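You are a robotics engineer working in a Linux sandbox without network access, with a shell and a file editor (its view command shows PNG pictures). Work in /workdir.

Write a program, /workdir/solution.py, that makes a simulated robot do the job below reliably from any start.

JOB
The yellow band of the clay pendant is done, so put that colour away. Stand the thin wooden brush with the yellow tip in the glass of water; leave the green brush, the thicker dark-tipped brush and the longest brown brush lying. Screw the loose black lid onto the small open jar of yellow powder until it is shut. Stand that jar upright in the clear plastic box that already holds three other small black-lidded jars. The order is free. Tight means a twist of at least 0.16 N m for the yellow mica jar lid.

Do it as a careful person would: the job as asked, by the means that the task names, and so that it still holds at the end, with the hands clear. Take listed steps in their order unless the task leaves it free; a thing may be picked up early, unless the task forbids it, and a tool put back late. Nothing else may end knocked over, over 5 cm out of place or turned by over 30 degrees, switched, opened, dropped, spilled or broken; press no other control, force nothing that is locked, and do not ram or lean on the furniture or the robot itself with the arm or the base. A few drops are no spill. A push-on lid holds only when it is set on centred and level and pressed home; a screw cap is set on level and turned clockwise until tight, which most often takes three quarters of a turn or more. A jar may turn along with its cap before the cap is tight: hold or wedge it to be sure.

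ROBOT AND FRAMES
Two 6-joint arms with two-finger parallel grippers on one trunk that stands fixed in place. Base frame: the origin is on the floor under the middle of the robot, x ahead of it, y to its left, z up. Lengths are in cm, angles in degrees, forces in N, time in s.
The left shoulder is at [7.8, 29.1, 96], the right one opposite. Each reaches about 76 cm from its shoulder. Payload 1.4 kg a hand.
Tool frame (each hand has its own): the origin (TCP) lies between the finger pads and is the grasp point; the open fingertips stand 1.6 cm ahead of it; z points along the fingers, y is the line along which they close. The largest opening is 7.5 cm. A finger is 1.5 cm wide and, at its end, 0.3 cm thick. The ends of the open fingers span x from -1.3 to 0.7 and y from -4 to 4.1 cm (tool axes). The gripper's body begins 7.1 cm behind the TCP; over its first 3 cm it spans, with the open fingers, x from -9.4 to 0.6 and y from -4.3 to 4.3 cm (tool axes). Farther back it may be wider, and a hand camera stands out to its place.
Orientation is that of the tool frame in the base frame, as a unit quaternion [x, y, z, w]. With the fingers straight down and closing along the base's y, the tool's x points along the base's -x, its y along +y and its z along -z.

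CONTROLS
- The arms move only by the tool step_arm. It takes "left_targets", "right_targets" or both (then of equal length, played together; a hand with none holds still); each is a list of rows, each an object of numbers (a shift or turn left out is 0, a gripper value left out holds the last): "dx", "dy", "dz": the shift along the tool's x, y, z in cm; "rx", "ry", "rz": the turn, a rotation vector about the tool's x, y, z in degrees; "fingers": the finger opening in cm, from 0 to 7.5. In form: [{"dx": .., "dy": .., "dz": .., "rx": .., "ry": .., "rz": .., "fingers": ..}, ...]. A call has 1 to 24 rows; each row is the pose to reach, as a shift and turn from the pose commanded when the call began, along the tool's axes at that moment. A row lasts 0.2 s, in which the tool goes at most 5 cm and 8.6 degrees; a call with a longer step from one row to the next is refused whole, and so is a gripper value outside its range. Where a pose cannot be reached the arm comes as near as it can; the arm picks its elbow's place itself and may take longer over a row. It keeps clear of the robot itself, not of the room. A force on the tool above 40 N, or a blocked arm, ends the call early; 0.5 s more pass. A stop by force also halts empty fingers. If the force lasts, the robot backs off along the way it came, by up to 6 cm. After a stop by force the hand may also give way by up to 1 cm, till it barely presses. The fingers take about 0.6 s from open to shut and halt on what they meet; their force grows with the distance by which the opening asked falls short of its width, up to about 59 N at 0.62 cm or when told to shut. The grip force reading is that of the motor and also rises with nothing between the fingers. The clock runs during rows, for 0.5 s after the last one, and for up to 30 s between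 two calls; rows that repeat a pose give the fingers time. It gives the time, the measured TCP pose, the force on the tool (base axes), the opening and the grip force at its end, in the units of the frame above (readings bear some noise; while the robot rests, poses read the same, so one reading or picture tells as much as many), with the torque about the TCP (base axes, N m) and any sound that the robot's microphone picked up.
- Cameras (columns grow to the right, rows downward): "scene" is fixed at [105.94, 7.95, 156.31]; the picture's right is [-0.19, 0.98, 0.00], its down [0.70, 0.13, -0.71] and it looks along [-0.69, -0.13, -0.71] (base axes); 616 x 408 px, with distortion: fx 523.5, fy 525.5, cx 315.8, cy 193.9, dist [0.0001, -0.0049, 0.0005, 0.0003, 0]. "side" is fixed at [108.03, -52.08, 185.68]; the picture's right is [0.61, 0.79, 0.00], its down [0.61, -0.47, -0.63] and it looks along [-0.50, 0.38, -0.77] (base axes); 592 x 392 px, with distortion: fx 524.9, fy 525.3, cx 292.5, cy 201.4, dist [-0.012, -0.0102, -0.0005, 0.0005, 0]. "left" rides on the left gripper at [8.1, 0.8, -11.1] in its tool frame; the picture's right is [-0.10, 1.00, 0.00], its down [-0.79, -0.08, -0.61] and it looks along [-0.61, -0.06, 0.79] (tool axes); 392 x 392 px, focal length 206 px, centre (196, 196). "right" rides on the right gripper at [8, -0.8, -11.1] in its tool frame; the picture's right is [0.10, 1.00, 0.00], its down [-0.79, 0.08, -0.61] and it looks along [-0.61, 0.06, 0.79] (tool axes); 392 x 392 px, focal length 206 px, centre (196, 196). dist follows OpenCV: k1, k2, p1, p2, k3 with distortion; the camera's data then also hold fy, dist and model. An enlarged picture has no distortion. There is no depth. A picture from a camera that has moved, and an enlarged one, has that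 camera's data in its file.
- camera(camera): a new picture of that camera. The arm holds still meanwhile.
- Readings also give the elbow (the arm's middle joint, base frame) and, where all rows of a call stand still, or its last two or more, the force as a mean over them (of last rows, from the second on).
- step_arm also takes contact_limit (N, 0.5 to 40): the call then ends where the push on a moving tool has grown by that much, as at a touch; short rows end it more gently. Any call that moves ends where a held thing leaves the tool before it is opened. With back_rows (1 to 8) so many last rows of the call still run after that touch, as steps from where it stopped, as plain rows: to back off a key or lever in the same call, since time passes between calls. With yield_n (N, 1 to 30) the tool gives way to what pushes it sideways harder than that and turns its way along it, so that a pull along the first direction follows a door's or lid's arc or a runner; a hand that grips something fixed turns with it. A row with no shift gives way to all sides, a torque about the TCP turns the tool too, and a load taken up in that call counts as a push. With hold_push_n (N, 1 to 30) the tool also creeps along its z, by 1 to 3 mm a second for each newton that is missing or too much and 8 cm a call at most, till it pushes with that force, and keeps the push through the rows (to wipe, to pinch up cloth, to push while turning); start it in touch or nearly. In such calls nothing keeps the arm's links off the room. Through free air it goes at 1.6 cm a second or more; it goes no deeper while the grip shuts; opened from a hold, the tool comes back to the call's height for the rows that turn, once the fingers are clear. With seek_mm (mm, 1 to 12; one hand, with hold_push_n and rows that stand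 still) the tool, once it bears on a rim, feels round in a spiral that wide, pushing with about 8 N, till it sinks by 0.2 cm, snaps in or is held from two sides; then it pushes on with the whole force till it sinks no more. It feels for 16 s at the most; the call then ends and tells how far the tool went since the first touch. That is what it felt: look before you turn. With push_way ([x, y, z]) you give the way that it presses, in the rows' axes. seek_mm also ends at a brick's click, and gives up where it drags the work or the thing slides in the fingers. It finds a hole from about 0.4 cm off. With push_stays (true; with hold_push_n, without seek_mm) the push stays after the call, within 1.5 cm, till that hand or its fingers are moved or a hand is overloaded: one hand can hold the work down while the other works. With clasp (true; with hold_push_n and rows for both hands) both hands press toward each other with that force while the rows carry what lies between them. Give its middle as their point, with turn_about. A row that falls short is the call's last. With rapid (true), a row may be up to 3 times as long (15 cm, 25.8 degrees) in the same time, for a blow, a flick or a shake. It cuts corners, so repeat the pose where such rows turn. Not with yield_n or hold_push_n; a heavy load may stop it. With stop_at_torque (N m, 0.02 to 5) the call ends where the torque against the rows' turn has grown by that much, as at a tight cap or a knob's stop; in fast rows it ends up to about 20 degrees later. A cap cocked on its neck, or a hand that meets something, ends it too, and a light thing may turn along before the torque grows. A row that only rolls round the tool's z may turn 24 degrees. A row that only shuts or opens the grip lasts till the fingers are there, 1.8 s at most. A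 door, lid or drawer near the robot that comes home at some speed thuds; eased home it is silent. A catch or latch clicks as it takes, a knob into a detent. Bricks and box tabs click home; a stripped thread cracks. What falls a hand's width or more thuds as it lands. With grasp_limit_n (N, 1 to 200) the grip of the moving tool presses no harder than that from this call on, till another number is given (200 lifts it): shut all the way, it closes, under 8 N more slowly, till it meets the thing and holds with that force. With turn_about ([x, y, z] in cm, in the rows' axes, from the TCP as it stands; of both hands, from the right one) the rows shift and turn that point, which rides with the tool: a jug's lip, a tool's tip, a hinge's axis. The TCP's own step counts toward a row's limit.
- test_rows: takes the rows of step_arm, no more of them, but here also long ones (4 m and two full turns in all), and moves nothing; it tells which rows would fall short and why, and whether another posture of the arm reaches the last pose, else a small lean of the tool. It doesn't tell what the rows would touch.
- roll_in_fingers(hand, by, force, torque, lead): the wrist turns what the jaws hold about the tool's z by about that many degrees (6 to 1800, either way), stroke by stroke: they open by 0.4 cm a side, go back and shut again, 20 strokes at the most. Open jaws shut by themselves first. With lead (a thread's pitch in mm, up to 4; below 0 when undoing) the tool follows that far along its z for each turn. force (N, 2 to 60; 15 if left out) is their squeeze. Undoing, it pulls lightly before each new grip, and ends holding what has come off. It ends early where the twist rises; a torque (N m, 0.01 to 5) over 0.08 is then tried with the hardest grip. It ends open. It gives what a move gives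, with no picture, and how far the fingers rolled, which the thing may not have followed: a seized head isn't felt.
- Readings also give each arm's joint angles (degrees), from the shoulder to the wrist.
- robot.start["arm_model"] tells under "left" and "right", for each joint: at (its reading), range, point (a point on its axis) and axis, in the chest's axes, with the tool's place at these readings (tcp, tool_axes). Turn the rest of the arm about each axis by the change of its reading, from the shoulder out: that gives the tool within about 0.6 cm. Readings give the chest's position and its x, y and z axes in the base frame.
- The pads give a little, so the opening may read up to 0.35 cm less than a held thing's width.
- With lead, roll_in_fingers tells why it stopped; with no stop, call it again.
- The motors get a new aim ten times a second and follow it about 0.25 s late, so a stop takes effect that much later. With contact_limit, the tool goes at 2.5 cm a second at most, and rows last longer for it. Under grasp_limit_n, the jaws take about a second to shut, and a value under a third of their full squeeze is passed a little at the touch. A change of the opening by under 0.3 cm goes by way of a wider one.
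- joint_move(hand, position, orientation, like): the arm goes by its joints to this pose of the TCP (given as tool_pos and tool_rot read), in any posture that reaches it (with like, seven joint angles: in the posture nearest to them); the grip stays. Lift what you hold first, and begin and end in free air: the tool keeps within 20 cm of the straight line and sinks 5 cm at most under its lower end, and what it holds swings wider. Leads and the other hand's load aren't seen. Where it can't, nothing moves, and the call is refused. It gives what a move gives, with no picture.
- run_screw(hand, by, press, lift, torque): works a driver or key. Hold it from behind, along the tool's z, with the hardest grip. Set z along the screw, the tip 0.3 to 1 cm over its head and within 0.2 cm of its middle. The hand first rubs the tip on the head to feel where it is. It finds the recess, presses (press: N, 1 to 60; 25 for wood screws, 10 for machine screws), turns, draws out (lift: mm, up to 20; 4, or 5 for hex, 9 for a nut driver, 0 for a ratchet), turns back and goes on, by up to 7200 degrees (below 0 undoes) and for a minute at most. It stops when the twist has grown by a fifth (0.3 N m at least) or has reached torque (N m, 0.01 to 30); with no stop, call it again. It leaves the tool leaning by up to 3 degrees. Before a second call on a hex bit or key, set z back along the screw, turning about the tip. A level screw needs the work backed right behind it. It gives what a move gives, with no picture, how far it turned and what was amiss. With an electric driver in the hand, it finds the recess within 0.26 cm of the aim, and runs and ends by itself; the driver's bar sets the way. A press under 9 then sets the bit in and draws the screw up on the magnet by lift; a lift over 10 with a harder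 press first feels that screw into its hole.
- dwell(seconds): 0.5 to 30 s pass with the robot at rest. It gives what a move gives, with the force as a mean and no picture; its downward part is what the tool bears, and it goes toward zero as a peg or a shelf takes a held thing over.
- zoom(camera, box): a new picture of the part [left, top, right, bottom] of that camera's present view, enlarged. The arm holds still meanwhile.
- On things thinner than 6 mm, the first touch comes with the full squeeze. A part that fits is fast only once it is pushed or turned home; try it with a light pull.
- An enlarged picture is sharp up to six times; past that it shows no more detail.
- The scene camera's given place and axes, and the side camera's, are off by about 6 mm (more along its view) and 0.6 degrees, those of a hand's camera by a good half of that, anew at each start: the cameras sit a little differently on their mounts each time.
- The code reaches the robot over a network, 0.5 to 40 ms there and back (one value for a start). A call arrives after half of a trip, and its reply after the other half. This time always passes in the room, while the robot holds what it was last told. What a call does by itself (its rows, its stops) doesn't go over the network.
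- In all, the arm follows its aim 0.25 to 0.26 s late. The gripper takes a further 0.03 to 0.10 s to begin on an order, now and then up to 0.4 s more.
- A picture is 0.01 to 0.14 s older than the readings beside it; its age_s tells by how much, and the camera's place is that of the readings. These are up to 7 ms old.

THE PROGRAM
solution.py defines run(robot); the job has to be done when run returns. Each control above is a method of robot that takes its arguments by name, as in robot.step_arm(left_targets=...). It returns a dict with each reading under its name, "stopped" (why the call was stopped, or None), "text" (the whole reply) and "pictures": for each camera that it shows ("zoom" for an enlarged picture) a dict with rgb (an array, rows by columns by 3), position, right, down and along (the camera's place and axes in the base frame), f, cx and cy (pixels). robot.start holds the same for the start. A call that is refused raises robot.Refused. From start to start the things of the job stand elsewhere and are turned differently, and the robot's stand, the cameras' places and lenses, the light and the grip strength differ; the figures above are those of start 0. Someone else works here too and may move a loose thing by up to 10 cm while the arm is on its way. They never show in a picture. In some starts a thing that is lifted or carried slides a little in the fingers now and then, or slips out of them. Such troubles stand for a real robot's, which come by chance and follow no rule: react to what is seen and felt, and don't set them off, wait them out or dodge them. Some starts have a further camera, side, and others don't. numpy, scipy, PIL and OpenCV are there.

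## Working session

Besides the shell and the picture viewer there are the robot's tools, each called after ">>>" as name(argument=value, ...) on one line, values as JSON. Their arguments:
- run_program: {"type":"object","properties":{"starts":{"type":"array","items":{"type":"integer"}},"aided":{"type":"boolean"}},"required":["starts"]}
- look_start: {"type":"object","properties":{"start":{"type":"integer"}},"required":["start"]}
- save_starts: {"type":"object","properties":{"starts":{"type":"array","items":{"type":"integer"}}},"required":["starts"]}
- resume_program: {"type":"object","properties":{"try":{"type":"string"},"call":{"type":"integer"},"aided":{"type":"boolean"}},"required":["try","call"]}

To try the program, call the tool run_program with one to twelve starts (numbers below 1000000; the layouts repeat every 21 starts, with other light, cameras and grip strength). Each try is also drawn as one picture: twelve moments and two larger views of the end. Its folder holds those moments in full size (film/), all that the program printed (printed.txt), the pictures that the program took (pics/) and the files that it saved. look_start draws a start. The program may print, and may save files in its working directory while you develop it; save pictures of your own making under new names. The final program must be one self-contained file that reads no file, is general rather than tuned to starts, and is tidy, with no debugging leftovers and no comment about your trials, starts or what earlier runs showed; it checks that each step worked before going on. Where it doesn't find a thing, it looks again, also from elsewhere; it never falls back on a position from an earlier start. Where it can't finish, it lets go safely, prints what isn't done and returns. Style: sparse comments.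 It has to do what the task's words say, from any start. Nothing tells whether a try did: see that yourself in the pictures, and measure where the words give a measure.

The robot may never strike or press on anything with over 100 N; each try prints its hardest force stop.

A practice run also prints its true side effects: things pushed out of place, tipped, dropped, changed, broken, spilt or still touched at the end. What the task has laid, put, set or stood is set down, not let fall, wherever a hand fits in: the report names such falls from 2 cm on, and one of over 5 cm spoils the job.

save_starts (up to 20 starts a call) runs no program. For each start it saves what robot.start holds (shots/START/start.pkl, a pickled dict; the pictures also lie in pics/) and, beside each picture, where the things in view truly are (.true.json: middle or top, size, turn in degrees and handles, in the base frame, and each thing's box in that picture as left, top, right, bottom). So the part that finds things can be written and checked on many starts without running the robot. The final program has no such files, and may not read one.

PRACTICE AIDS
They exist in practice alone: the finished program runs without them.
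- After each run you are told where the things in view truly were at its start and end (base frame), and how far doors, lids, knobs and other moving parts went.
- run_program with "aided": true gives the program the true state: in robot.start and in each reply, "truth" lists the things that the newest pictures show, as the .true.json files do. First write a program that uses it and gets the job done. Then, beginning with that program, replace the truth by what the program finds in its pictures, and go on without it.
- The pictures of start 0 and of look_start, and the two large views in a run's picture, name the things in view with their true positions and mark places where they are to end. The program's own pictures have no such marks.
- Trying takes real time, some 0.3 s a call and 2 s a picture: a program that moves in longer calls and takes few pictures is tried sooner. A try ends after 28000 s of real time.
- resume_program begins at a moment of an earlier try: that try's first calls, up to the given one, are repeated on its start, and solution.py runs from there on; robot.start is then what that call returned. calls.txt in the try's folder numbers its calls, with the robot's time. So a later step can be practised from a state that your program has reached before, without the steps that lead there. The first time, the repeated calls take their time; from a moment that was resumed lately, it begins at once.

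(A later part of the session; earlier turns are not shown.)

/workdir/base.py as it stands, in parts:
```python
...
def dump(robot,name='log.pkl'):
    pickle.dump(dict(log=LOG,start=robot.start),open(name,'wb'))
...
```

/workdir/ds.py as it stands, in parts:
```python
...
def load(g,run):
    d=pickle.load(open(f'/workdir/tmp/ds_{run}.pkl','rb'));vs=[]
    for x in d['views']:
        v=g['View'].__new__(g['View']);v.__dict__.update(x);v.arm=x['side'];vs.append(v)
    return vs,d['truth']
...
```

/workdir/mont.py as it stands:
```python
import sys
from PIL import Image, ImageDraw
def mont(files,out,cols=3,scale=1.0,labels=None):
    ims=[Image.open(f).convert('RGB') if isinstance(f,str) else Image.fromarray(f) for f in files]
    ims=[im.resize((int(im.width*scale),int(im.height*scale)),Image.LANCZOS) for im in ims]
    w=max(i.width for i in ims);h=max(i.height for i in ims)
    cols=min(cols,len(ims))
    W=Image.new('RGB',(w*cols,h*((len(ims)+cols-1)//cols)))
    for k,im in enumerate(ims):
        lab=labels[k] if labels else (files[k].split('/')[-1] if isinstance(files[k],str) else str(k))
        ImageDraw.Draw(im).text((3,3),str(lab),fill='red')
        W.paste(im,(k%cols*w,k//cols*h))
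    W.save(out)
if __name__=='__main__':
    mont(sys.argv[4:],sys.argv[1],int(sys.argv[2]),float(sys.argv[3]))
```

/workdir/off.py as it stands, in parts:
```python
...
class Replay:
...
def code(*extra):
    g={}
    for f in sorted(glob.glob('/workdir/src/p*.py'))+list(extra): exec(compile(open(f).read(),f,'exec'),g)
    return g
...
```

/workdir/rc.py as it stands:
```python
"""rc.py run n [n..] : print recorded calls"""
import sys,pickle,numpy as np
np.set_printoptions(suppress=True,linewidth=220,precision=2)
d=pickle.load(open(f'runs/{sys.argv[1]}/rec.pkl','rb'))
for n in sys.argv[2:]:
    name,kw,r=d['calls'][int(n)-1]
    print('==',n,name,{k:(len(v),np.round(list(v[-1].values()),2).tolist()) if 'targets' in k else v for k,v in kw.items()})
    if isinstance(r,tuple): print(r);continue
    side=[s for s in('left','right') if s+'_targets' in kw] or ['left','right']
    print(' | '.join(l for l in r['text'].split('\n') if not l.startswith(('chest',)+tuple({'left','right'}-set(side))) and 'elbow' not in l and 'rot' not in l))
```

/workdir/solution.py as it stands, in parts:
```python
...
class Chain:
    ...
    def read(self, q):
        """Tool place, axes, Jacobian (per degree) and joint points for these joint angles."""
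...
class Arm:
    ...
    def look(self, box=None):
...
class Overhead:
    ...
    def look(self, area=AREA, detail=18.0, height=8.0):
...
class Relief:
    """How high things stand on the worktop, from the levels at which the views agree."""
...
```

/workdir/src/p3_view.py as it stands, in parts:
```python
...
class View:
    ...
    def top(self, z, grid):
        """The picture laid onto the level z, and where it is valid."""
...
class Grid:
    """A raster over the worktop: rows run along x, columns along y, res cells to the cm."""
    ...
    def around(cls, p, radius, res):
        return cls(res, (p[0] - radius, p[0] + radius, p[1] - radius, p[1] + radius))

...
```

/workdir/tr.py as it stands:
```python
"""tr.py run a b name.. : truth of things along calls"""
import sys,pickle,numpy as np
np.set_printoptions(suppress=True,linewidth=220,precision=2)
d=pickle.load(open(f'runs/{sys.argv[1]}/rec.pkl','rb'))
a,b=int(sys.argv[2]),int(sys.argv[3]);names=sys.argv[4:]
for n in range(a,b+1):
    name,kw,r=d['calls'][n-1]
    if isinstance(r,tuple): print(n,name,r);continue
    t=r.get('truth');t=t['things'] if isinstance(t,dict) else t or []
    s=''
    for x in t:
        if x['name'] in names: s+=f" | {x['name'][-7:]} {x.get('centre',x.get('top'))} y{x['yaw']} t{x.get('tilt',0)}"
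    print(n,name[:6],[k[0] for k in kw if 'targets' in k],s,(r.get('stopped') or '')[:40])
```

View /workdir/runs/027_start3/film.png

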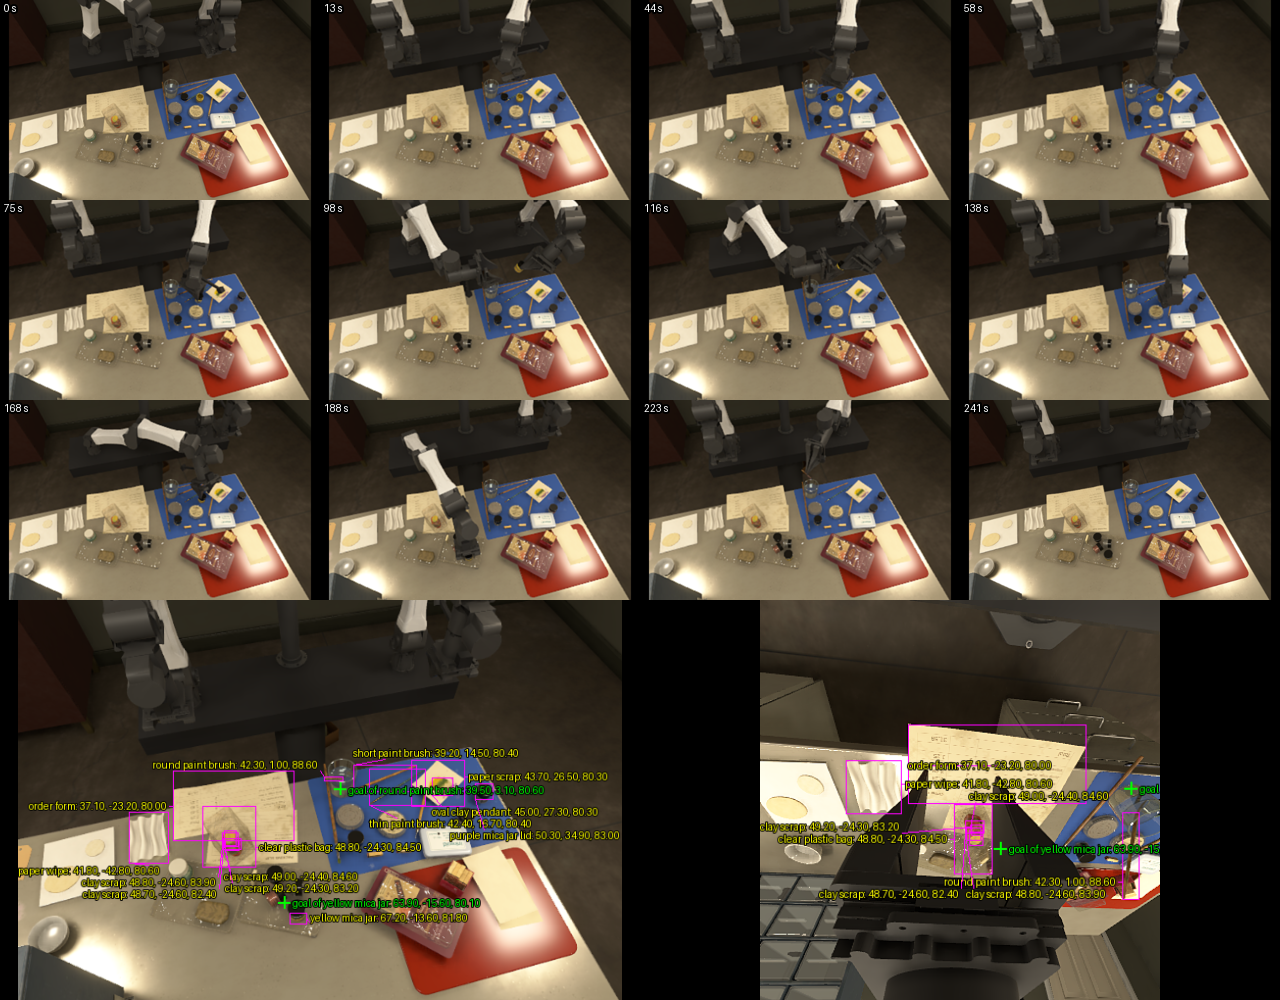

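```bash
cd /workdir && cat > t4.py <<'EOF'
import pickle,numpy as np,glob
np.set_printoptions(suppress=True,linewidth=220,precision=2)
for run in ['026_start0']+['027_start%d'%k for k in (1,2,3,4,5,6,7,9)]:
    d=pickle.load(open(f'runs/{run}/rec.pkl','rb'));out=[];last=None
    for n,(name,kw,r) in enumerate(d['calls']):
        if isinstance(r,tuple): continue
        t=r.get('truth');t=t['things'] if isinstance(t,dict) else t or []
        T={x['name']:x for x in t}
        if 'yellow mica jar' in T and 'yellow mica jar lid' in T:
            a,b=T['yellow mica jar'],T['yellow mica jar lid']
            D=np.linalg.norm(np.array(a['centre'])-b['centre']);y=(b['yaw']-a['yaw']+180)%360-180
            if D<2.6 and (last is None or abs(y-last)>4 or r.get('stopped')): out.append(f"{n+1}:{D:.2f}/{y:.0f}"+('S' if r.get('stopped') else ''));last=y
    print(run,' '.join(out),'end',f'{D:.2f}/{y:.0f}')
    q=np.array([r['right_joint angles'] for n,k,r in d['calls'] if not isinstance(r,tuple) and 'right_joint angles' in r])
    print('   min elbow',q[:,3].min())
print(d['start']['arm_model']['right']['range'])
print(d['start']['truth'] if isinstance(d['start']['truth'],list) else d['start']['truth'].keys())
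EOF
python3 t4.py | cut -c1-1500
```

```text
026_start0 58:1.51/166 60:1.50/158 61:1.40/138 74:1.36/57 75:1.39/42 77:1.36/57 80:1.36/-21 81:1.22/-36 83:1.22/-44 87:1.28/-111S 89:1.22/-94 92:1.22/-99S 97:1.22/-105 end 1.20/-104
   min elbow 18.7
027_start1 56:1.60/158 57:1.50/151 60:1.40/146 71:1.36/65 72:1.44/50 74:1.36/66 77:1.22/-12 78:1.30/-29 80:1.28/-34 84:1.22/-111 85:1.14/-122S 87:1.22/-105 90:1.14/-105S 95:1.21/-113 end 1.20/-113
   min elbow 47.0
027_start2 59:2.20/170 61:1.40/158 62:1.40/140 85:1.45/58 86:1.37/42 88:1.37/61 95:1.30/-21 96:1.22/-37 102:1.17/-108S 104:1.22/-88 107:1.22/-91S 112:1.21/-101 end 1.20/-100
   min elbow 22.4
027_start3 63:1.70/18 81:1.44/0S 86:1.45/0S 127:1.50/0S end 1.50/0
   min elbow 20.2
027_start4 57:1.70/158 64:1.50/152 79:1.36/72 80:1.36/57 82:1.36/73 85:1.30/-5 86:1.30/-21 88:1.28/-28 91:1.22/-105 92:1.22/-120 94:1.22/-103 97:1.22/-105S 102:1.22/-106S 107:1.30/-113 end 1.20/-113
   min elbow 24.8
027_start5 61:2.40/158 63:1.50/153 78:1.45/71 79:1.36/55 81:1.37/72 86:1.22/-7 87:1.24/-22 89:1.22/-29 92:1.24/-107S 94:1.22/-89 97:1.22/-99S 129:1.20/-104 end 1.20/-103
   min elbow 20.5
027_start6 57:2.41/159 60:1.40/145 61:1.40/120 62:1.40/95 67:1.44/100 76:1.36/21 77:1.36/5 82:1.22/-72 83:1.28/-87 85:1.22/-80 88:1.22/-107S 90:1.22/-99 93:1.22/-105S 98:1.20/-112 end 1.20/-111
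   min elbow 20.1
027_start7 74:2.40/154 75:2.44/126 76:2.42/110 77:1.50/91 91:1.36/17 92:1.36/1 97:1.28/-77 98:1.36/-92 100:1.22/-85 103:1.22/-162 104:1.22/-177 110:1.22/-179S 115:1.22/-179S end 1.20/-179
   min elbow 17.7
027_start9 58:2.51/168 62:2.47/142 63:2.47/117 64:2.46/93 70:2.50/-177 76:1.50/174 77:1.40/147 91:1.36/65 92:1.31/49 94:1.37/68 99:1.32/-13 100:1.22/-29 105:1.22/-99S 107:1.24/-80 110:1.24/-79S 115:1.20/-87 end 1.20/-88
   min elbow 13.0
[[-148.0, 173.0], [-88.0, 118.0], [0.0, 0.0], [2.0, 175.0], [-88.0, 88.0], [2.0, 178.0], [-118.0, 118.0]]
[{'name': 'round paint brush', 'centre': [36.2, 11.5, 80.4], 'size': [20.0, 0.6, 0.6], 'yaw': 92.0, 'tilt': 0, 'foot_top_z': [80.0, 80.7]}, {'name': 'water cup', 'top': [39.5, -1.9, 80.7], 'size': [4.1, 4.1], 'yaw': -90.0}, {'name': 'yellow mica jar', 'centre': [46.1, 10.6, 81.8], 'size': [3.5, 3.5, 3.3], 'yaw': 161.0, 'tilt': 0, 'foot_top_z': [80.1, 83.4]}, {'name': 'clear pigment box', 'top': [63.9, -20.6, 80.1], 'size': [15.3, 11.3], 'yaw': -116.0}, {'name': 'brush water glass', 'centre': [39.5, -1.8, 83.9], 'size': [6.8, 6.6, 7.5], 'yaw': -90.0, 'tilt': 1, 'foot_top_z': [80.1, 87.7]}, {'name': 'short paint brush', 'centre': [39.2, 9.5, 80.4], 'size': [17.8, 0.7, 0.7], 'yaw': -79.0, 'tilt': 0, 'foot_top_z': [80.0, 80.8]}, {'name': 'thin paint brush', 'centre': [42.4, 11.7, 80.4], 'size': [18.3, 0.5, 0.5], 'yaw': -69.0, 'tilt': 0, 'foot_top_z': [80.0, 80.7]}, {'name': 'long paint brush', 'centre': [44.9, -5.8, 80.5], 'size': [27.8, 0.8, 0.8], 'yaw': -7.0, 'tilt': 1, 'foot_top_z': [80.0, 81.0]}, {'name': 'paper scrap', 'centre': [43.7, 21.5, 80.3], 'corners': [[50.2, 18.9, 80.8], [44.3, 28.4, 80.4], [37.3, 24.0, 80.7], [43.1, 14.7, 81.3]], 'top_z': 81.3, 'own_corners': [[37.3, 24.0, 80.7], [43.1, 14.7, 81.3], [50.2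, 18.9, 80.8], [44.3, 28.4, 80.4]], 'lies_open': 1.0}, {'name': 'yellow mica jar lid', 'centre': [43.0, 4.0, 80.8], 'size': [3.6, 3.6, 1.4], 'yaw': -90.0, 'tilt': 0, 'foot_top_z': [80.1, 81.6]}, {'name': 'oval clay pendant', 'centre': [45.0, 22.3, 80.3], 'size': [5
```

```bash
cd /workdir && python3 tr.py 027_start3 52 60 "yellow mica jar lid"; for r in 026_start0 027_start{1,2,4,5,6,7,9}; do echo $r; python3 - <<EOF
import pickle,numpy as np
d=pickle.load(open('runs/$r/rec.pkl','rb'));s=[]
for n,(name,kw,r) in enumerate(d['calls'][45:80]):
    t=r.get('truth');t=t['things'] if isinstance(t,dict) else t or []
    T={x['name']:x for x in t}
    b=T.get('yellow mica jar lid');a=T.get('yellow mica jar')
    if b and a and b['centre'][2]<90: s.append(f"{n+46}:{b['centre'][2]}/{b['tilt']}/{a['tilt']}")
print(' '.join(s))
EOF
grep -E "fit lid|fit jar|twist" runs/$r/log.txt | cut -c1-140| head -4; done
```

```text
52 zoom []  | jar lid [43.0, 9.0, 80.8] y-90.0 t0 
53 step_a ['l']  | jar lid [43.0, 9.0, 80.8] y-90.0 t0 
54 step_a ['l']  | jar lid [43.1, 8.9, 81.1] y-91.0 t4 
55 step_a ['l']  | jar lid [43.0, 8.9, 83.8] y-90.0 t4 
56 step_a ['l']  | jar lid [42.9, 9.0, 93.1] y-90.0 t5 
57 step_a ['l']  | jar lid [45.8, 15.5, 93.3] y179.0 t4 
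58 step_a ['l']  | jar lid [45.7, 15.6, 86.8] y179.0 t4 
59 step_a ['l']  | jar lid [45.9, 15.5, 87.4] y179.0 t4 
60 zoom []  | jar lid [45.9, 15.5, 87.4] y179.0 t4 
026_start0
46:80.8/0/0 47:80.8/0/0 48:80.8/0/0 49:80.8/0/0 50:80.8/0/0 51:80.9/1/0 52:83.6/1/0 55:87.3/1/0 56:87.3/1/0 57:84.4/1/0 58:83.3/1/0 59:83.3/2/1 60:83.3/1/1 61:83.2/1/1 62:83.2/1/0 63:84.6/2/2
fit lid 49 p [42.98  9.13 84.77] tilt [-1.  0.] yaw 40 F [-0. -0. -1.] gap 4.59 [ 0.17 -0.34 -0.18] 0.49 
fit jar 56 p [46.09 15.45 88.05] tilt [0. 0.] yaw 100 F [-0.  1.  2.] gap 3.4 [-0.05 -0.03 -0.25] 0.54 
twist 58 p [46.   15.73 84.05] tilt [-0.  0.] yaw 100 F [ 0. -0.  2.] gap 3.4 0.78 0.02 [0.27 0.01 0.23] 
twist 59 p [45.72 15.78 84.04] tilt [-1. -0.] yaw 70 F [-4.  0.  2.] gap 3.4 0.78 0.43 [0.27 0.01 0.23] 
027_start1
46:80.8/0/0 47:80.8/0/0 48:83.6/0/0 51:87.0/0/0 52:87.1/0/0 53:87.1/0/0 54:84.4/0/0 55:84.6/0/0 56:83.4/0/0 57:83.3/1/1 58:83.2/0/0 59:83.2/0/0 60:83.2/0/0 61:85.0/1/1
fit lid 45 p [38.11  4.05 84.95] tilt [0. 0.] yaw 40 F [-1.  1. -0.] gap 4.59 [ 0.05 -0.03 -0.16] 0.47 
fit jar 53 p [41.   10.48 87.89] tilt [-0.  0.] yaw 90 F [-3.  0. -1.] gap 3.42 [-0.05  0.08 -0.02] 0.56 
twist 56 p [40.98 10.76 84.17] tilt [-0.  0.] yaw 90 F [-0. -0.  2.] gap 3.42 0.88 0.06 [ 0.15 -0.02  0.22] 
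twist 57 p [40.82 10.83 84.  ] tilt [-1. -0.] yaw 60 F [-5.  2.  3.] gap 3.42 1.05 0.31 [ 0.15 -0.02  0.22] 
027_start2
46:80.8/0/0 47:80.8/0/0 48:80.8/0/0 49:80.8/0/0 50:80.8/0/0 51:80.8/0/0 52:80.9/0/0 53:84.4/0/0 56:87.3/1/0 57:87.3/1/0 58:84.5/1/0 59:84.1/2/5 60:83.3/1/1 61:83.2/1/1 62:83.2/1/0 63:83.2/1/1 64:84.3/0/0
fit lid 48 p [43.06  4.03 85.08] tilt [-0. -0.] yaw 30 F [-0.  1.  0.] gap 4.61 [-0.16 -0.11 -0.1 ] 0.61 
fit jar 57 p [46.06 10.62 88.13] tilt [ 0. -0.] yaw 90 F [ 0. -0.  1.] gap 3.49 [-0.15  0.06 -0.27] 0.55 
twist 59 p [46.13 10.48 84.89] tilt [ 1. -1.] yaw 90 F [-3.  1.  3.] gap 3.49 0.06 0.32 [0.08 0.03 0.37] 
twist 60 p [45.54 10.61 84.17] tilt [-1.  0.] yaw 60 F [ 2. -1.  2.] gap 3.49 0.78 0.49 [0.08 0.03 0.37] 
027_start4
46:80.8/0/0 47:80.8/0/0 48:80.9/0/0 49:83.9/0/0 52:87.3/1/0 53:87.3/1/0 54:84.6/1/0 55:84.4/1/0 56:84.4/1/0 57:83.5/1/0 58:83.3/1/1 59:83.3/1/1 60:83.3/0/0 61:83.2/0/0 62:85.0/1/1
fit lid 45 p [38.08  3.95 85.01] tilt [-0.  0.] yaw 40 F [ 0. -1. -0.] gap 4.61 [-0.04 -0.16 -0.16] 0.48 
fit jar 53 p [41.11 10.45 88.12] tilt [ 0. -0.] yaw 90 F [-1. -1.  1.] gap 3.42 [-0.08 -0.02 -0.18] 0.56 
twist 57 p [40.98 10.56 84.28] tilt [ 0. -0.] yaw 90 F [-1. -0.  1.] gap 3.42 0.6 0.13 [ 0.21 -0.    0.21] 
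twist 58 p [40.56 10.45 84.03] tilt [-1. -0.] yaw 60 F [-8.  3.  2.] gap 3.42 0.85 0.6 [ 0.21 -0.    0.21] 
027_start5
46:80.8/0/0 47:80.8/0/0 48:80.9/2/0 49:83.7/2/0 52:87.2/2/0 53:87.2/2/0 54:84.4/2/0 55:84.6/2/0 56:84.6/3/0 57:84.6/3/0 58:84.6/3/0 59:84.6/3/0 60:84.6/3/0 61:84.2/3/1 62:83.3/2/2 63:83.3/2/2 64:83.3/2/2 65:83.3/2/2 66:84.9/3/3
fit lid 46 p [43.11  4.07 84.94] tilt [0. 0.] yaw 40 F [ 3. -2.  0.] gap 4.6 [ 0.11 -0.13 -0.43] 0.5 
fit jar 53 p [46.05 10.5  87.83] tilt [-0. -0.] yaw 90 F [ 2. -1.  2.] gap 3.42 [-0.08 -0.01 -0.09] 0.56 
twist 61 p [45.98 10.66 84.69] tilt [ 0. -0.] yaw 90 F [-4.  0.  4.] gap 3.42 0.2 0.09 [ 0.25 -0.08  0.14] 
twist 62 p [45.75 10.64 83.89] tilt [-1. -0.] yaw 60 F [-4.  2.  1.] gap 3.42 1.01 0.35 [ 0.25 -0.08  0.14] 
027_start6
46:80.8/0/0 47:80.8/0/0 48:80.8/0/0 49:80.8/0/0 50:80.8/0/0 51:80.9/0/0 52:83.9/0/0 55:86.9/1/0 56:86.9/1/0 57:84.2/1/0 58:84.2/0/0 59:83.3/1/1 60:83.2/1/1 61:83.2/1/1 62:83.2/1/1 63:83.2/1/0 64:84.4/2/2
fit lid 46 p [38.    3.99 85.02] tilt [ 0. -0.] yaw 40 F [ 3. -1.  0.] gap 4.6 [-0.26 -0.24  0.04] 0.48 
fit jar 56 p [41.21 10.36 87.99] tilt [ 0. -0.] yaw 90 F [1. 2. 2.] gap 3.44 [-0.16 -0.23 -0.29] 0.53 
twist 59 p [41.04 10.39 84.3 ] tilt [ 0. -0.] yaw 90 F [-1.  0.  3.] gap 3.44 0.61 0.09 [0.1  0.01 0.35] 
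twist 60 p [40.83 10.26 84.26] tilt [-0. -1.] yaw 60 F [-4.  2.  4.] gap 3.44 0.65 0.19 [0.1  0.01 0.35] 
027_start7
46:80.8/0/0 47:80.8/0/0 48:80.8/0/0 50:80.8/0/0 51:80.8/0/0 52:80.8/0/0 53:80.8/0/0 54:80.8/0/0 55:80.8/0/0 56:80.8/0/0 57:80.8/0/0 58:81.0/0/0 59:83.8/1/0 62:87.7/1/0 63:87.5/1/0 64:87.5/1/0 65:84.8/1/0 66:84.7/1/0 67:84.7/1/0 68:84.7/1/0 69:84.7/1/0 70:84.7/1/0 71:84.7/1/0 72:84.7/1/0 73:84.7/1/0 74:84.2/2/0 75:84.2/1/1 76:84.2/1/2 77:83.3/1/0 78:83.2/0/0 79:85.1/0/0
fit lid 52 p [43.13  4.   85.11] tilt [ 0. -0.] yaw 40 F [-1.  0.  1.] gap 4.59 [-0.05 -0.13 -0.23] 0.49 
fit jar 64 p [46.2  10.43 88.21] tilt [ 0. -0.] yaw 90 F [ 2. -1.  1.] gap 3.38 [-0.1   0.1  -0.11] 0.55 
twist 74 p [46.1 10.6 84.8] tilt [ 0. -0.] yaw 90 F [-0. -0.  4.] gap 3.38 0.15 0.12 [0.1  0.03 0.21] 
twist 75 p [45.74 10.34 84.8 ] tilt [-0. -0.] yaw 60 F [-10.   3.   4.] gap 3.38 0.15 0.47 [0.1  0.03 0.21] 
027_start9
46:80.8/0/0 47:80.8/0/0 48:80.8/0/0 49:80.8/0/0 50:80.8/0/0 51:80.8/0/0 52:80.9/1/0 53:83.6/1/0 56:86.9/1/0 57:86.9/1/0 58:84.3/1/0 59:84.3/1/0 60:84.4/1/0 61:84.2/1/1 62:84.2/2/1 63:84.2/2/2 64:84.1/1/1 65:84.2/0/0 66:85.6/1/0 67:86.2/1/0 68:86.7/0/0 69:86.7/0/0 70:84.3/1/0 71:84.2/1/0 72:84.2/1/0 73:84.4/1/0 74:83.3/1/1 75:83.3/2/1 76:83.3/2/2 77:83.2/1/1 78:83.2/1/1 79:84.2/3/3
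fit lid 50 p [43.01  4.08 85.02] tilt [-0.  0.] yaw 30 F [-6.  4. -2.] gap 4.59 [-0.12 -0.06  0.07] 0.61 
fit jar 57 p [46.01 10.55 87.79] tilt [-0.  0.] yaw 90 F [ 1. -1.  2.] gap 3.5 [-0.02  0.07 -0.18] 0.58 
twist 61 p [46.2  10.52 85.05] tilt [ 0. -0.] yaw 90 F [ 4. -0.  6.] gap 3.5 -0.02 0.14 [-0.03  0.04  0.35] 
twist 62 p [45.73 10.31 85.1 ] tilt [-0. -1.] yaw 60 F [-5.  2.  5.] gap 3.5 -0.07 0.5 [-0.03  0.04  0.35] 
```

```bash
cd /workdir && python3 rc.py 027_start3 52 53 54 55 | cut -c1-420; ls runs/027_start3/pics | tail -12; python3 - <<'EOF'
import pickle,numpy as np
from mont import mont
ims=[];lab=[]
for r,ns in (('027_start3',(52,60)),('027_start5',(46,53)),('027_start1',(45,53))):
    d=pickle.load(open(f'runs/{r}/rec.pkl','rb'))
    for n in ns: ims.append(d['calls'][n-1][2]['pictures']['zoom']['rgb']);lab.append(f'{r} {n}')
mont([ims[i] for i in (0,2,4,1,3,5)],'tmp/m.png',3,1.2,[lab[i] for i in (0,2,4,1,3,5)])
EOF
```

```text
== 52 zoom {'camera': 'left', 'box': [157, 116, 235, 194]}
5.03 times; it has an f, cx and cy of its own
== 53 step_arm {'left_targets': (8, [0.26, 0.11, 3.38, 0.21, 0.44, 0.78])}
time_s: 48.5 | left_tool_pos: [42.84, 8.13, 82.11] | left_force: [0.2, 0.7, 1.8] | left_wrist_torque: [0.0, 0.08, 0.06] | left_finger_gap: 4.58 | left_grip_force: 0.1 | left_joint angles: [25.2, 41.8, 0.0, 84.1, 50.3, 89.4, 64.1] | left joints allow a turn about the tool's z of: [190.0, -50.0]
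== 54 step_arm {'left_targets': (2, [0.0, 0.0, 0.0, 0.0, 0.0, 0.0, 0.0]), 'grasp_limit_n': 200}
time_s: 49.6 | left_tool_pos: [42.93, 8.03, 82.01] | left_force: [-1.6, 0.3, 1.6] | left_mean force: [-0.5, 0.2, 1.57] | left_wrist_torque: [-0.01, -0.07, 0.06] | left_finger_gap: 3.5 | left_grip_force: 51.4 | left_joint angles: [25.1, 41.8, 0.0, 84.3, 49.7, 89.2, 64.2] | left joints allow a turn about the tool's z of: [190.0, -50.0]
== 55 step_arm {'left_targets': (8, [-0.27, -0.78, -4.12, 1.26, -1.12, -0.58])}
time_s: 51.8 | left_tool_pos: [42.84, 8.09, 84.84] | left_force: [-2.0, 1.1, -2.4] | left_wrist_torque: [0.03, -0.06, 0.03] | left_finger_gap: 3.46 | left_grip_force: 50.6 | left_joint angles: [25.2, 39.7, 0.0, 81.1, 55.4, 89.4, 64.6] | left joints allow a turn about the tool's z of: [190.0, -50.0]
170_left.json
170_left.png
171_scene.json
171_scene.png
172_zoom.json
172_zoom.png
173_zoom.json
173_zoom.png
176_left.json
176_left.png
181_left.json
181_left.png
```

View /workdir/tmp/m.png

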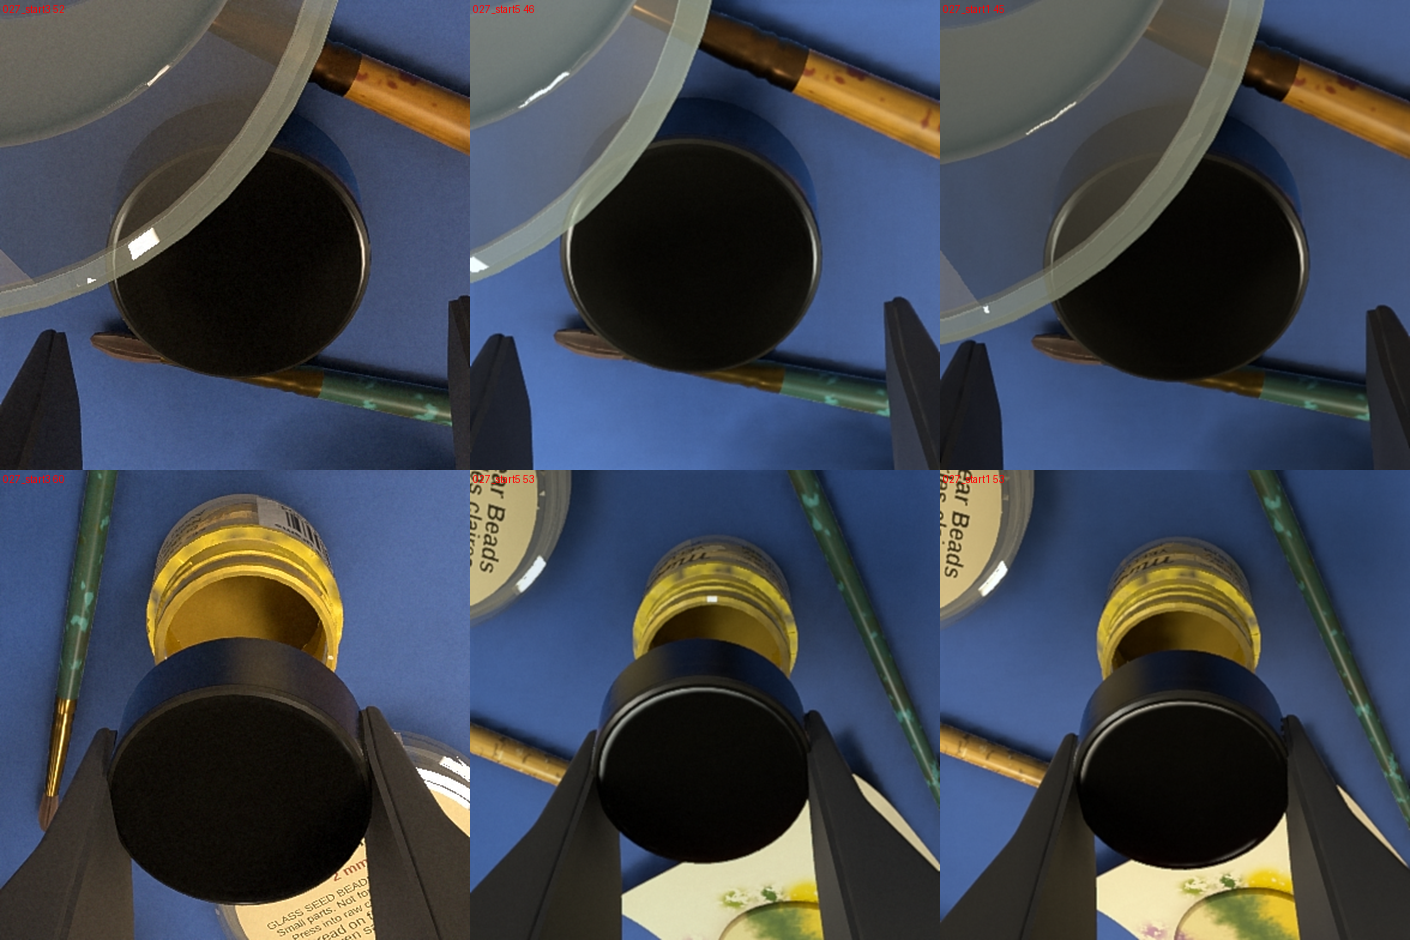

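```bash
cd /workdir
cat > ds.py <<'EOF'
"""ds.py run.. : replay a run with its own code; cache survey views and later close-ups with truth in tmp/ds_RUN.pkl"""
import sys,pickle,off,numpy as np
def things(r):
    t=r.get('truth') if isinstance(r,dict) else None
    return {x['name']:x for x in (t['things'] if isinstance(t,dict) else t or [])}
def pack(v): return dict(rgb=v.rgb,C=v.C,R=v.R,f=v.f,c=v.c,mask=v.mask,side=v.arm.side if v.arm else None,tool=getattr(v,'tool',None),n=getattr(v,'n',0),gap=getattr(v,'gap',0))
def build(run):
    g={};exec(compile(open(f'/workdir/runs/{run}/solution.py').read().split('\n_REPLAY =')[0],'own','exec'),g)
    rb=off.Replay(run);g['REC']=rb;out=dict(close=[]);g['log']=lambda *a:None
    Arm,Job=g['Arm'],g['Job'];look=Arm.look;Relief=g['Relief']
    def relief(views,level):
        out.update(views=[pack(v) for v in views],level=level,calls=len(rb.calls));return Relief(views,level)
    def look2(self,box=None):
        v=look(self,box);v.n=len(rb.calls);v.gap=self.gap
        if 'views' in out: out['close'].append(dict(pack(v),truth=things(rb.calls[-1][2])))
        return v
    g['Relief']=relief;Arm.look=look2
    try: g['run'](rb)
    except off.End as e: print('END',e)
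    t=things(rb.start)
    for c in rb.calls[:out['calls']]: t={**things(c[2]),**t}
    out['truth']=t;pickle.dump(out,open(f'tmp/ds_{run}.pkl','wb'));print(run,out['level'],len(out['views']),len(out['close']),len(t))
def unpack(g,x):
    v=g['View'].__new__(g['View']);v.__dict__.update(x);v.arm=x['side'];return v
def load(g,run):
    d=pickle.load(open(f'/workdir/tmp/ds_{run}.pkl','rb'))
    return [unpack(g,x) for x in d['views']],d['level'],d['truth'],[unpack(g,x) for x in d['close']]
RUNS=['026_start0']+['027_start%d'%k for k in (1,2,3,4,5,6,7,9)]
if __name__=='__main__':
    for r in sys.argv[1:] or RUNS: build(r)
EOF
time python3 ds.py 2>&1 | cut -c1-200
```

```text
026_start0 79.97254712625337 12 11 37
027_start1 80.10316308517727 12 11 39
027_start2 79.94600748951 12 11 38
Trying to stand the brush in the glass: the right hand was stopped: stopped in row 6 (right hand): the force on the tool passed its limit at 40 N (the readings are from after the stop); the commanded 
027_start3 79.80905106738754 12 11 39
027_start4 79.98451495820358 12 11 38
027_start5 79.93651155825474 12 11 38
027_start6 80.1932761649287 12 11 39
Trying to stand the jar in the box: the right hand cannot reach [47.2 10.9 85.8].
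027_start7 80.07380736560079 12 12 38
027_start9 79.83444845664314 12 12 38
real	2m20.096s
user	3m7.137s
sys	0m2.318s
```

```bash
cd /workdir && cat > t5.py <<'EOF'
import off,ds,numpy as np,cv2,sys
from mont import mont
g=off.code();globals().update({k:v for k,v in g.items() if not k.startswith('__')})
views,level,T,close=ds.load(g,sys.argv[1])
for k,x in T.items(): print(k,x.get('centre',x.get('top')),x.get('size'),x.get('yaw'))
grid=Grid(14)
tops=[v.top(level+0.35,grid) for v in views]
st=np.array([np.where(m[...,None],r,np.nan) for r,m in tops],np.float32)
med=np.nan_to_num(np.nanmedian(st,0)).astype(np.uint8)
cv2.imwrite('tmp/m.png',med[...,::-1])
mont([(r*m[...,None]).astype(np.uint8) for r,m in tops],'tmp/m2.png',3,0.4)
EOF
python3 t5.py 027_start2 2>&1 | grep -v Warn
```

```text
  med=np.nan_to_num(np.nanmedian(st,0)).astype(np.uint8)
round paint brush [36.2, 11.5, 80.4] [20.0, 0.6, 0.6] 92.0
water cup [39.5, -1.9, 80.7] [4.1, 4.1] -90.0
yellow mica jar [46.1, 10.6, 81.8] [3.5, 3.5, 3.3] 161.0
clear pigment box [63.9, -20.6, 80.1] [15.3, 11.3] -116.0
order form [37.1, -28.2, 80.0] None None
clay scrap [48.8, -29.6, 83.9] [3.5, 2.9, 0.8] -124.0
clear plastic bag [48.8, -29.3, 84.5] None None
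paper scrap [43.7, 21.5, 80.3] None None
oval clay pendant [45.0, 22.3, 80.3] [5.1, 4.9, 0.2] -60.0
purple mica jar lid [50.3, 29.9, 83.0] [3.6, 3.6, 1.4] 92.0
packing slip [47.4, -24.8, 80.0] None None
brush water glass [39.5, -1.8, 83.9] [6.8, 6.6, 7.5] -90.0
long paint brush [44.9, -5.8, 80.5] [27.8, 0.8, 0.8] -7.0
glitter pot lid [47.9, -2.1, 80.9] [6.7, 6.5, 0.7] -70.0
glitter pot [47.9, -2.1, 80.6] [6.7, 6.5, 1.0] -70.0
yellow mica jar lid [43.0, 4.0, 80.8] [3.6, 3.6, 1.4] -90.0
green mica jar lid [55.0, -2.9, 83.0] [3.6, 3.6, 1.4] 35.0
green mica jar [55.0, -2.9, 81.8] [3.5, 3.5, 3.3] 35.0
bead pot lid [52.2, 6.6, 81.2] [6.9, 6.7, 0.7] 67.0
short paint brush [39.2, 9.5, 80.4] [17.8, 0.7, 0.7] -79.0
bead pot [52.2, 6.6, 80.7] [6.9, 6.7, 1.2] 67.0
thin paint brush [42.4, 11.7, 80.4] [18.3, 0.5, 0.5] -69.0
letter stamp [59.1, 7.1, 80.5] [0.8, 0.8, 3.4] 168.0
silicone mat [48.5, 12.4, 80.1] [43.6, 26.9, 0.1] -90.0
gold mica jar lid [58.8, -21.5, 83.0] [3.6, 3.6, 1.4] -13.0
gold mica jar [58.8, -21.5, 81.8] [3.5, 3.5, 3.3] -13.0
silver mica jar [61.9, -18.3, 81.9] [3.5, 3.5, 3.3] 163.0
silver mica jar lid [62.3, -17.1, 81.9] [3.6, 3.6, 1.4] 163.0
copper mica jar lid [62.7, -21.5, 81.9] [3.6, 3.6, 1.4] -155.0
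clay offcut [58.1, -25.8, 81.8] [0.9, 2.7, 3.4] -115.0
copper mica jar [63.2, -22.6, 81.9] [3.5, 3.5, 3.3] -155.0
clear plastic box [63.9, -20.6, 81.8] [16.4, 12.4, 3.6] -116.0
needle tool [51.8, 13.8, 80.5] [12.8, 0.7, 0.7] -32.0
pink mica jar lid [55.5, 23.1, 83.0] [3.6, 3.6, 1.4] 28.0
pink mica jar [55.5, 23.1, 81.8] [3.5, 3.5, 3.3] 28.0
black ink pad lid [59.5, 16.6, 81.2] [10.6, 7.4, 1.0] -100.0
black ink pad [59.5, 16.6, 80.7] [10.6, 7.4, 1.2] -100.0
purple mica jar [50.3, 29.9, 81.8] [3.5, 3.5, 3.3] 92.0
```

View /workdir/tmp/m.png

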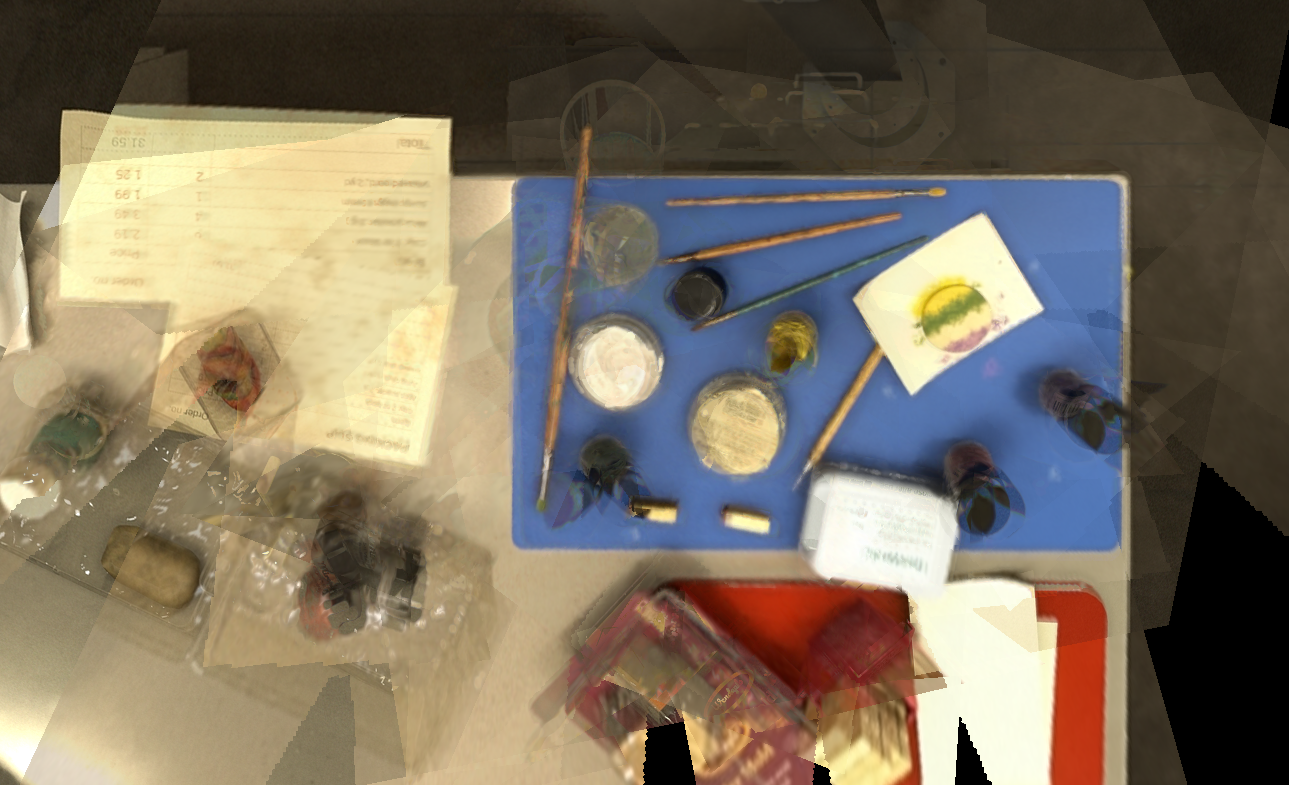

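View /workdir/tmp/m2.png

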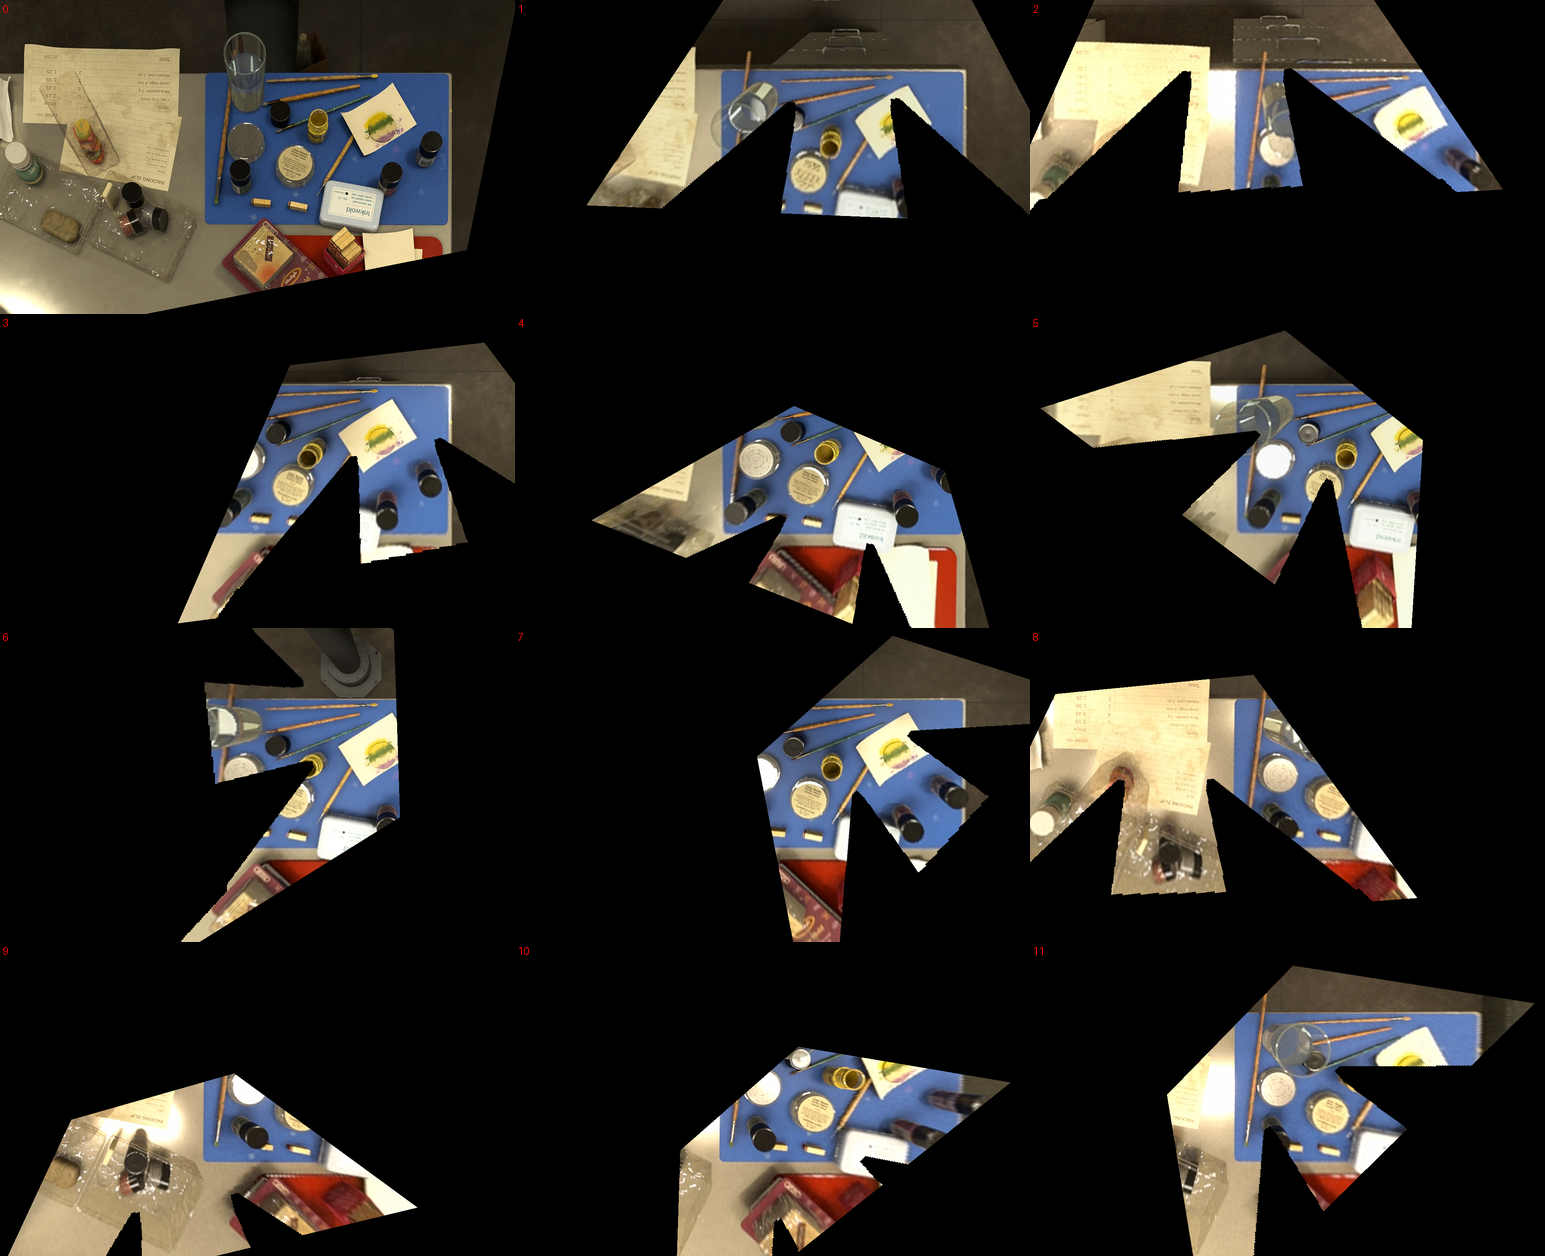

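```bash
cd /workdir && cat > t5.py <<'EOF'
import off,ds,numpy as np,cv2,sys
from mont import mont
g=off.code();globals().update({k:v for k,v in g.items() if not k.startswith('__')})
ims=[];lab=[]
for run in ds.RUNS:
    views,level,T,close=ds.load(g,run)
    c=np.array(T['clear plastic box']['centre'])
    grid=Grid.around(c+[0,-3,0],14,17)
    r,m=views[0].top(level+3.6,grid);ims.append(r*m[...,None].astype(np.uint8));lab.append(f'{run} {views[0].C}')
mont(ims,'tmp/m.png',3,1,lab)
EOF
python3 t5.py
```

```text
Traceback (most recent call last):
  File "/workdir/t5.py", line 7, in <module>
    c=np.array(T['clear plastic box']['centre'])
               ~^^^^^^^^^^^^^^^^^^^^^
KeyError: 'clear plastic box'
```

```bash
cd /workdir && sed -i "s/T\['clear plastic box'\]\['centre'\]/T['clear pigment box']['top']/" t5.py && python3 t5.py
```

```text
(no output)
```

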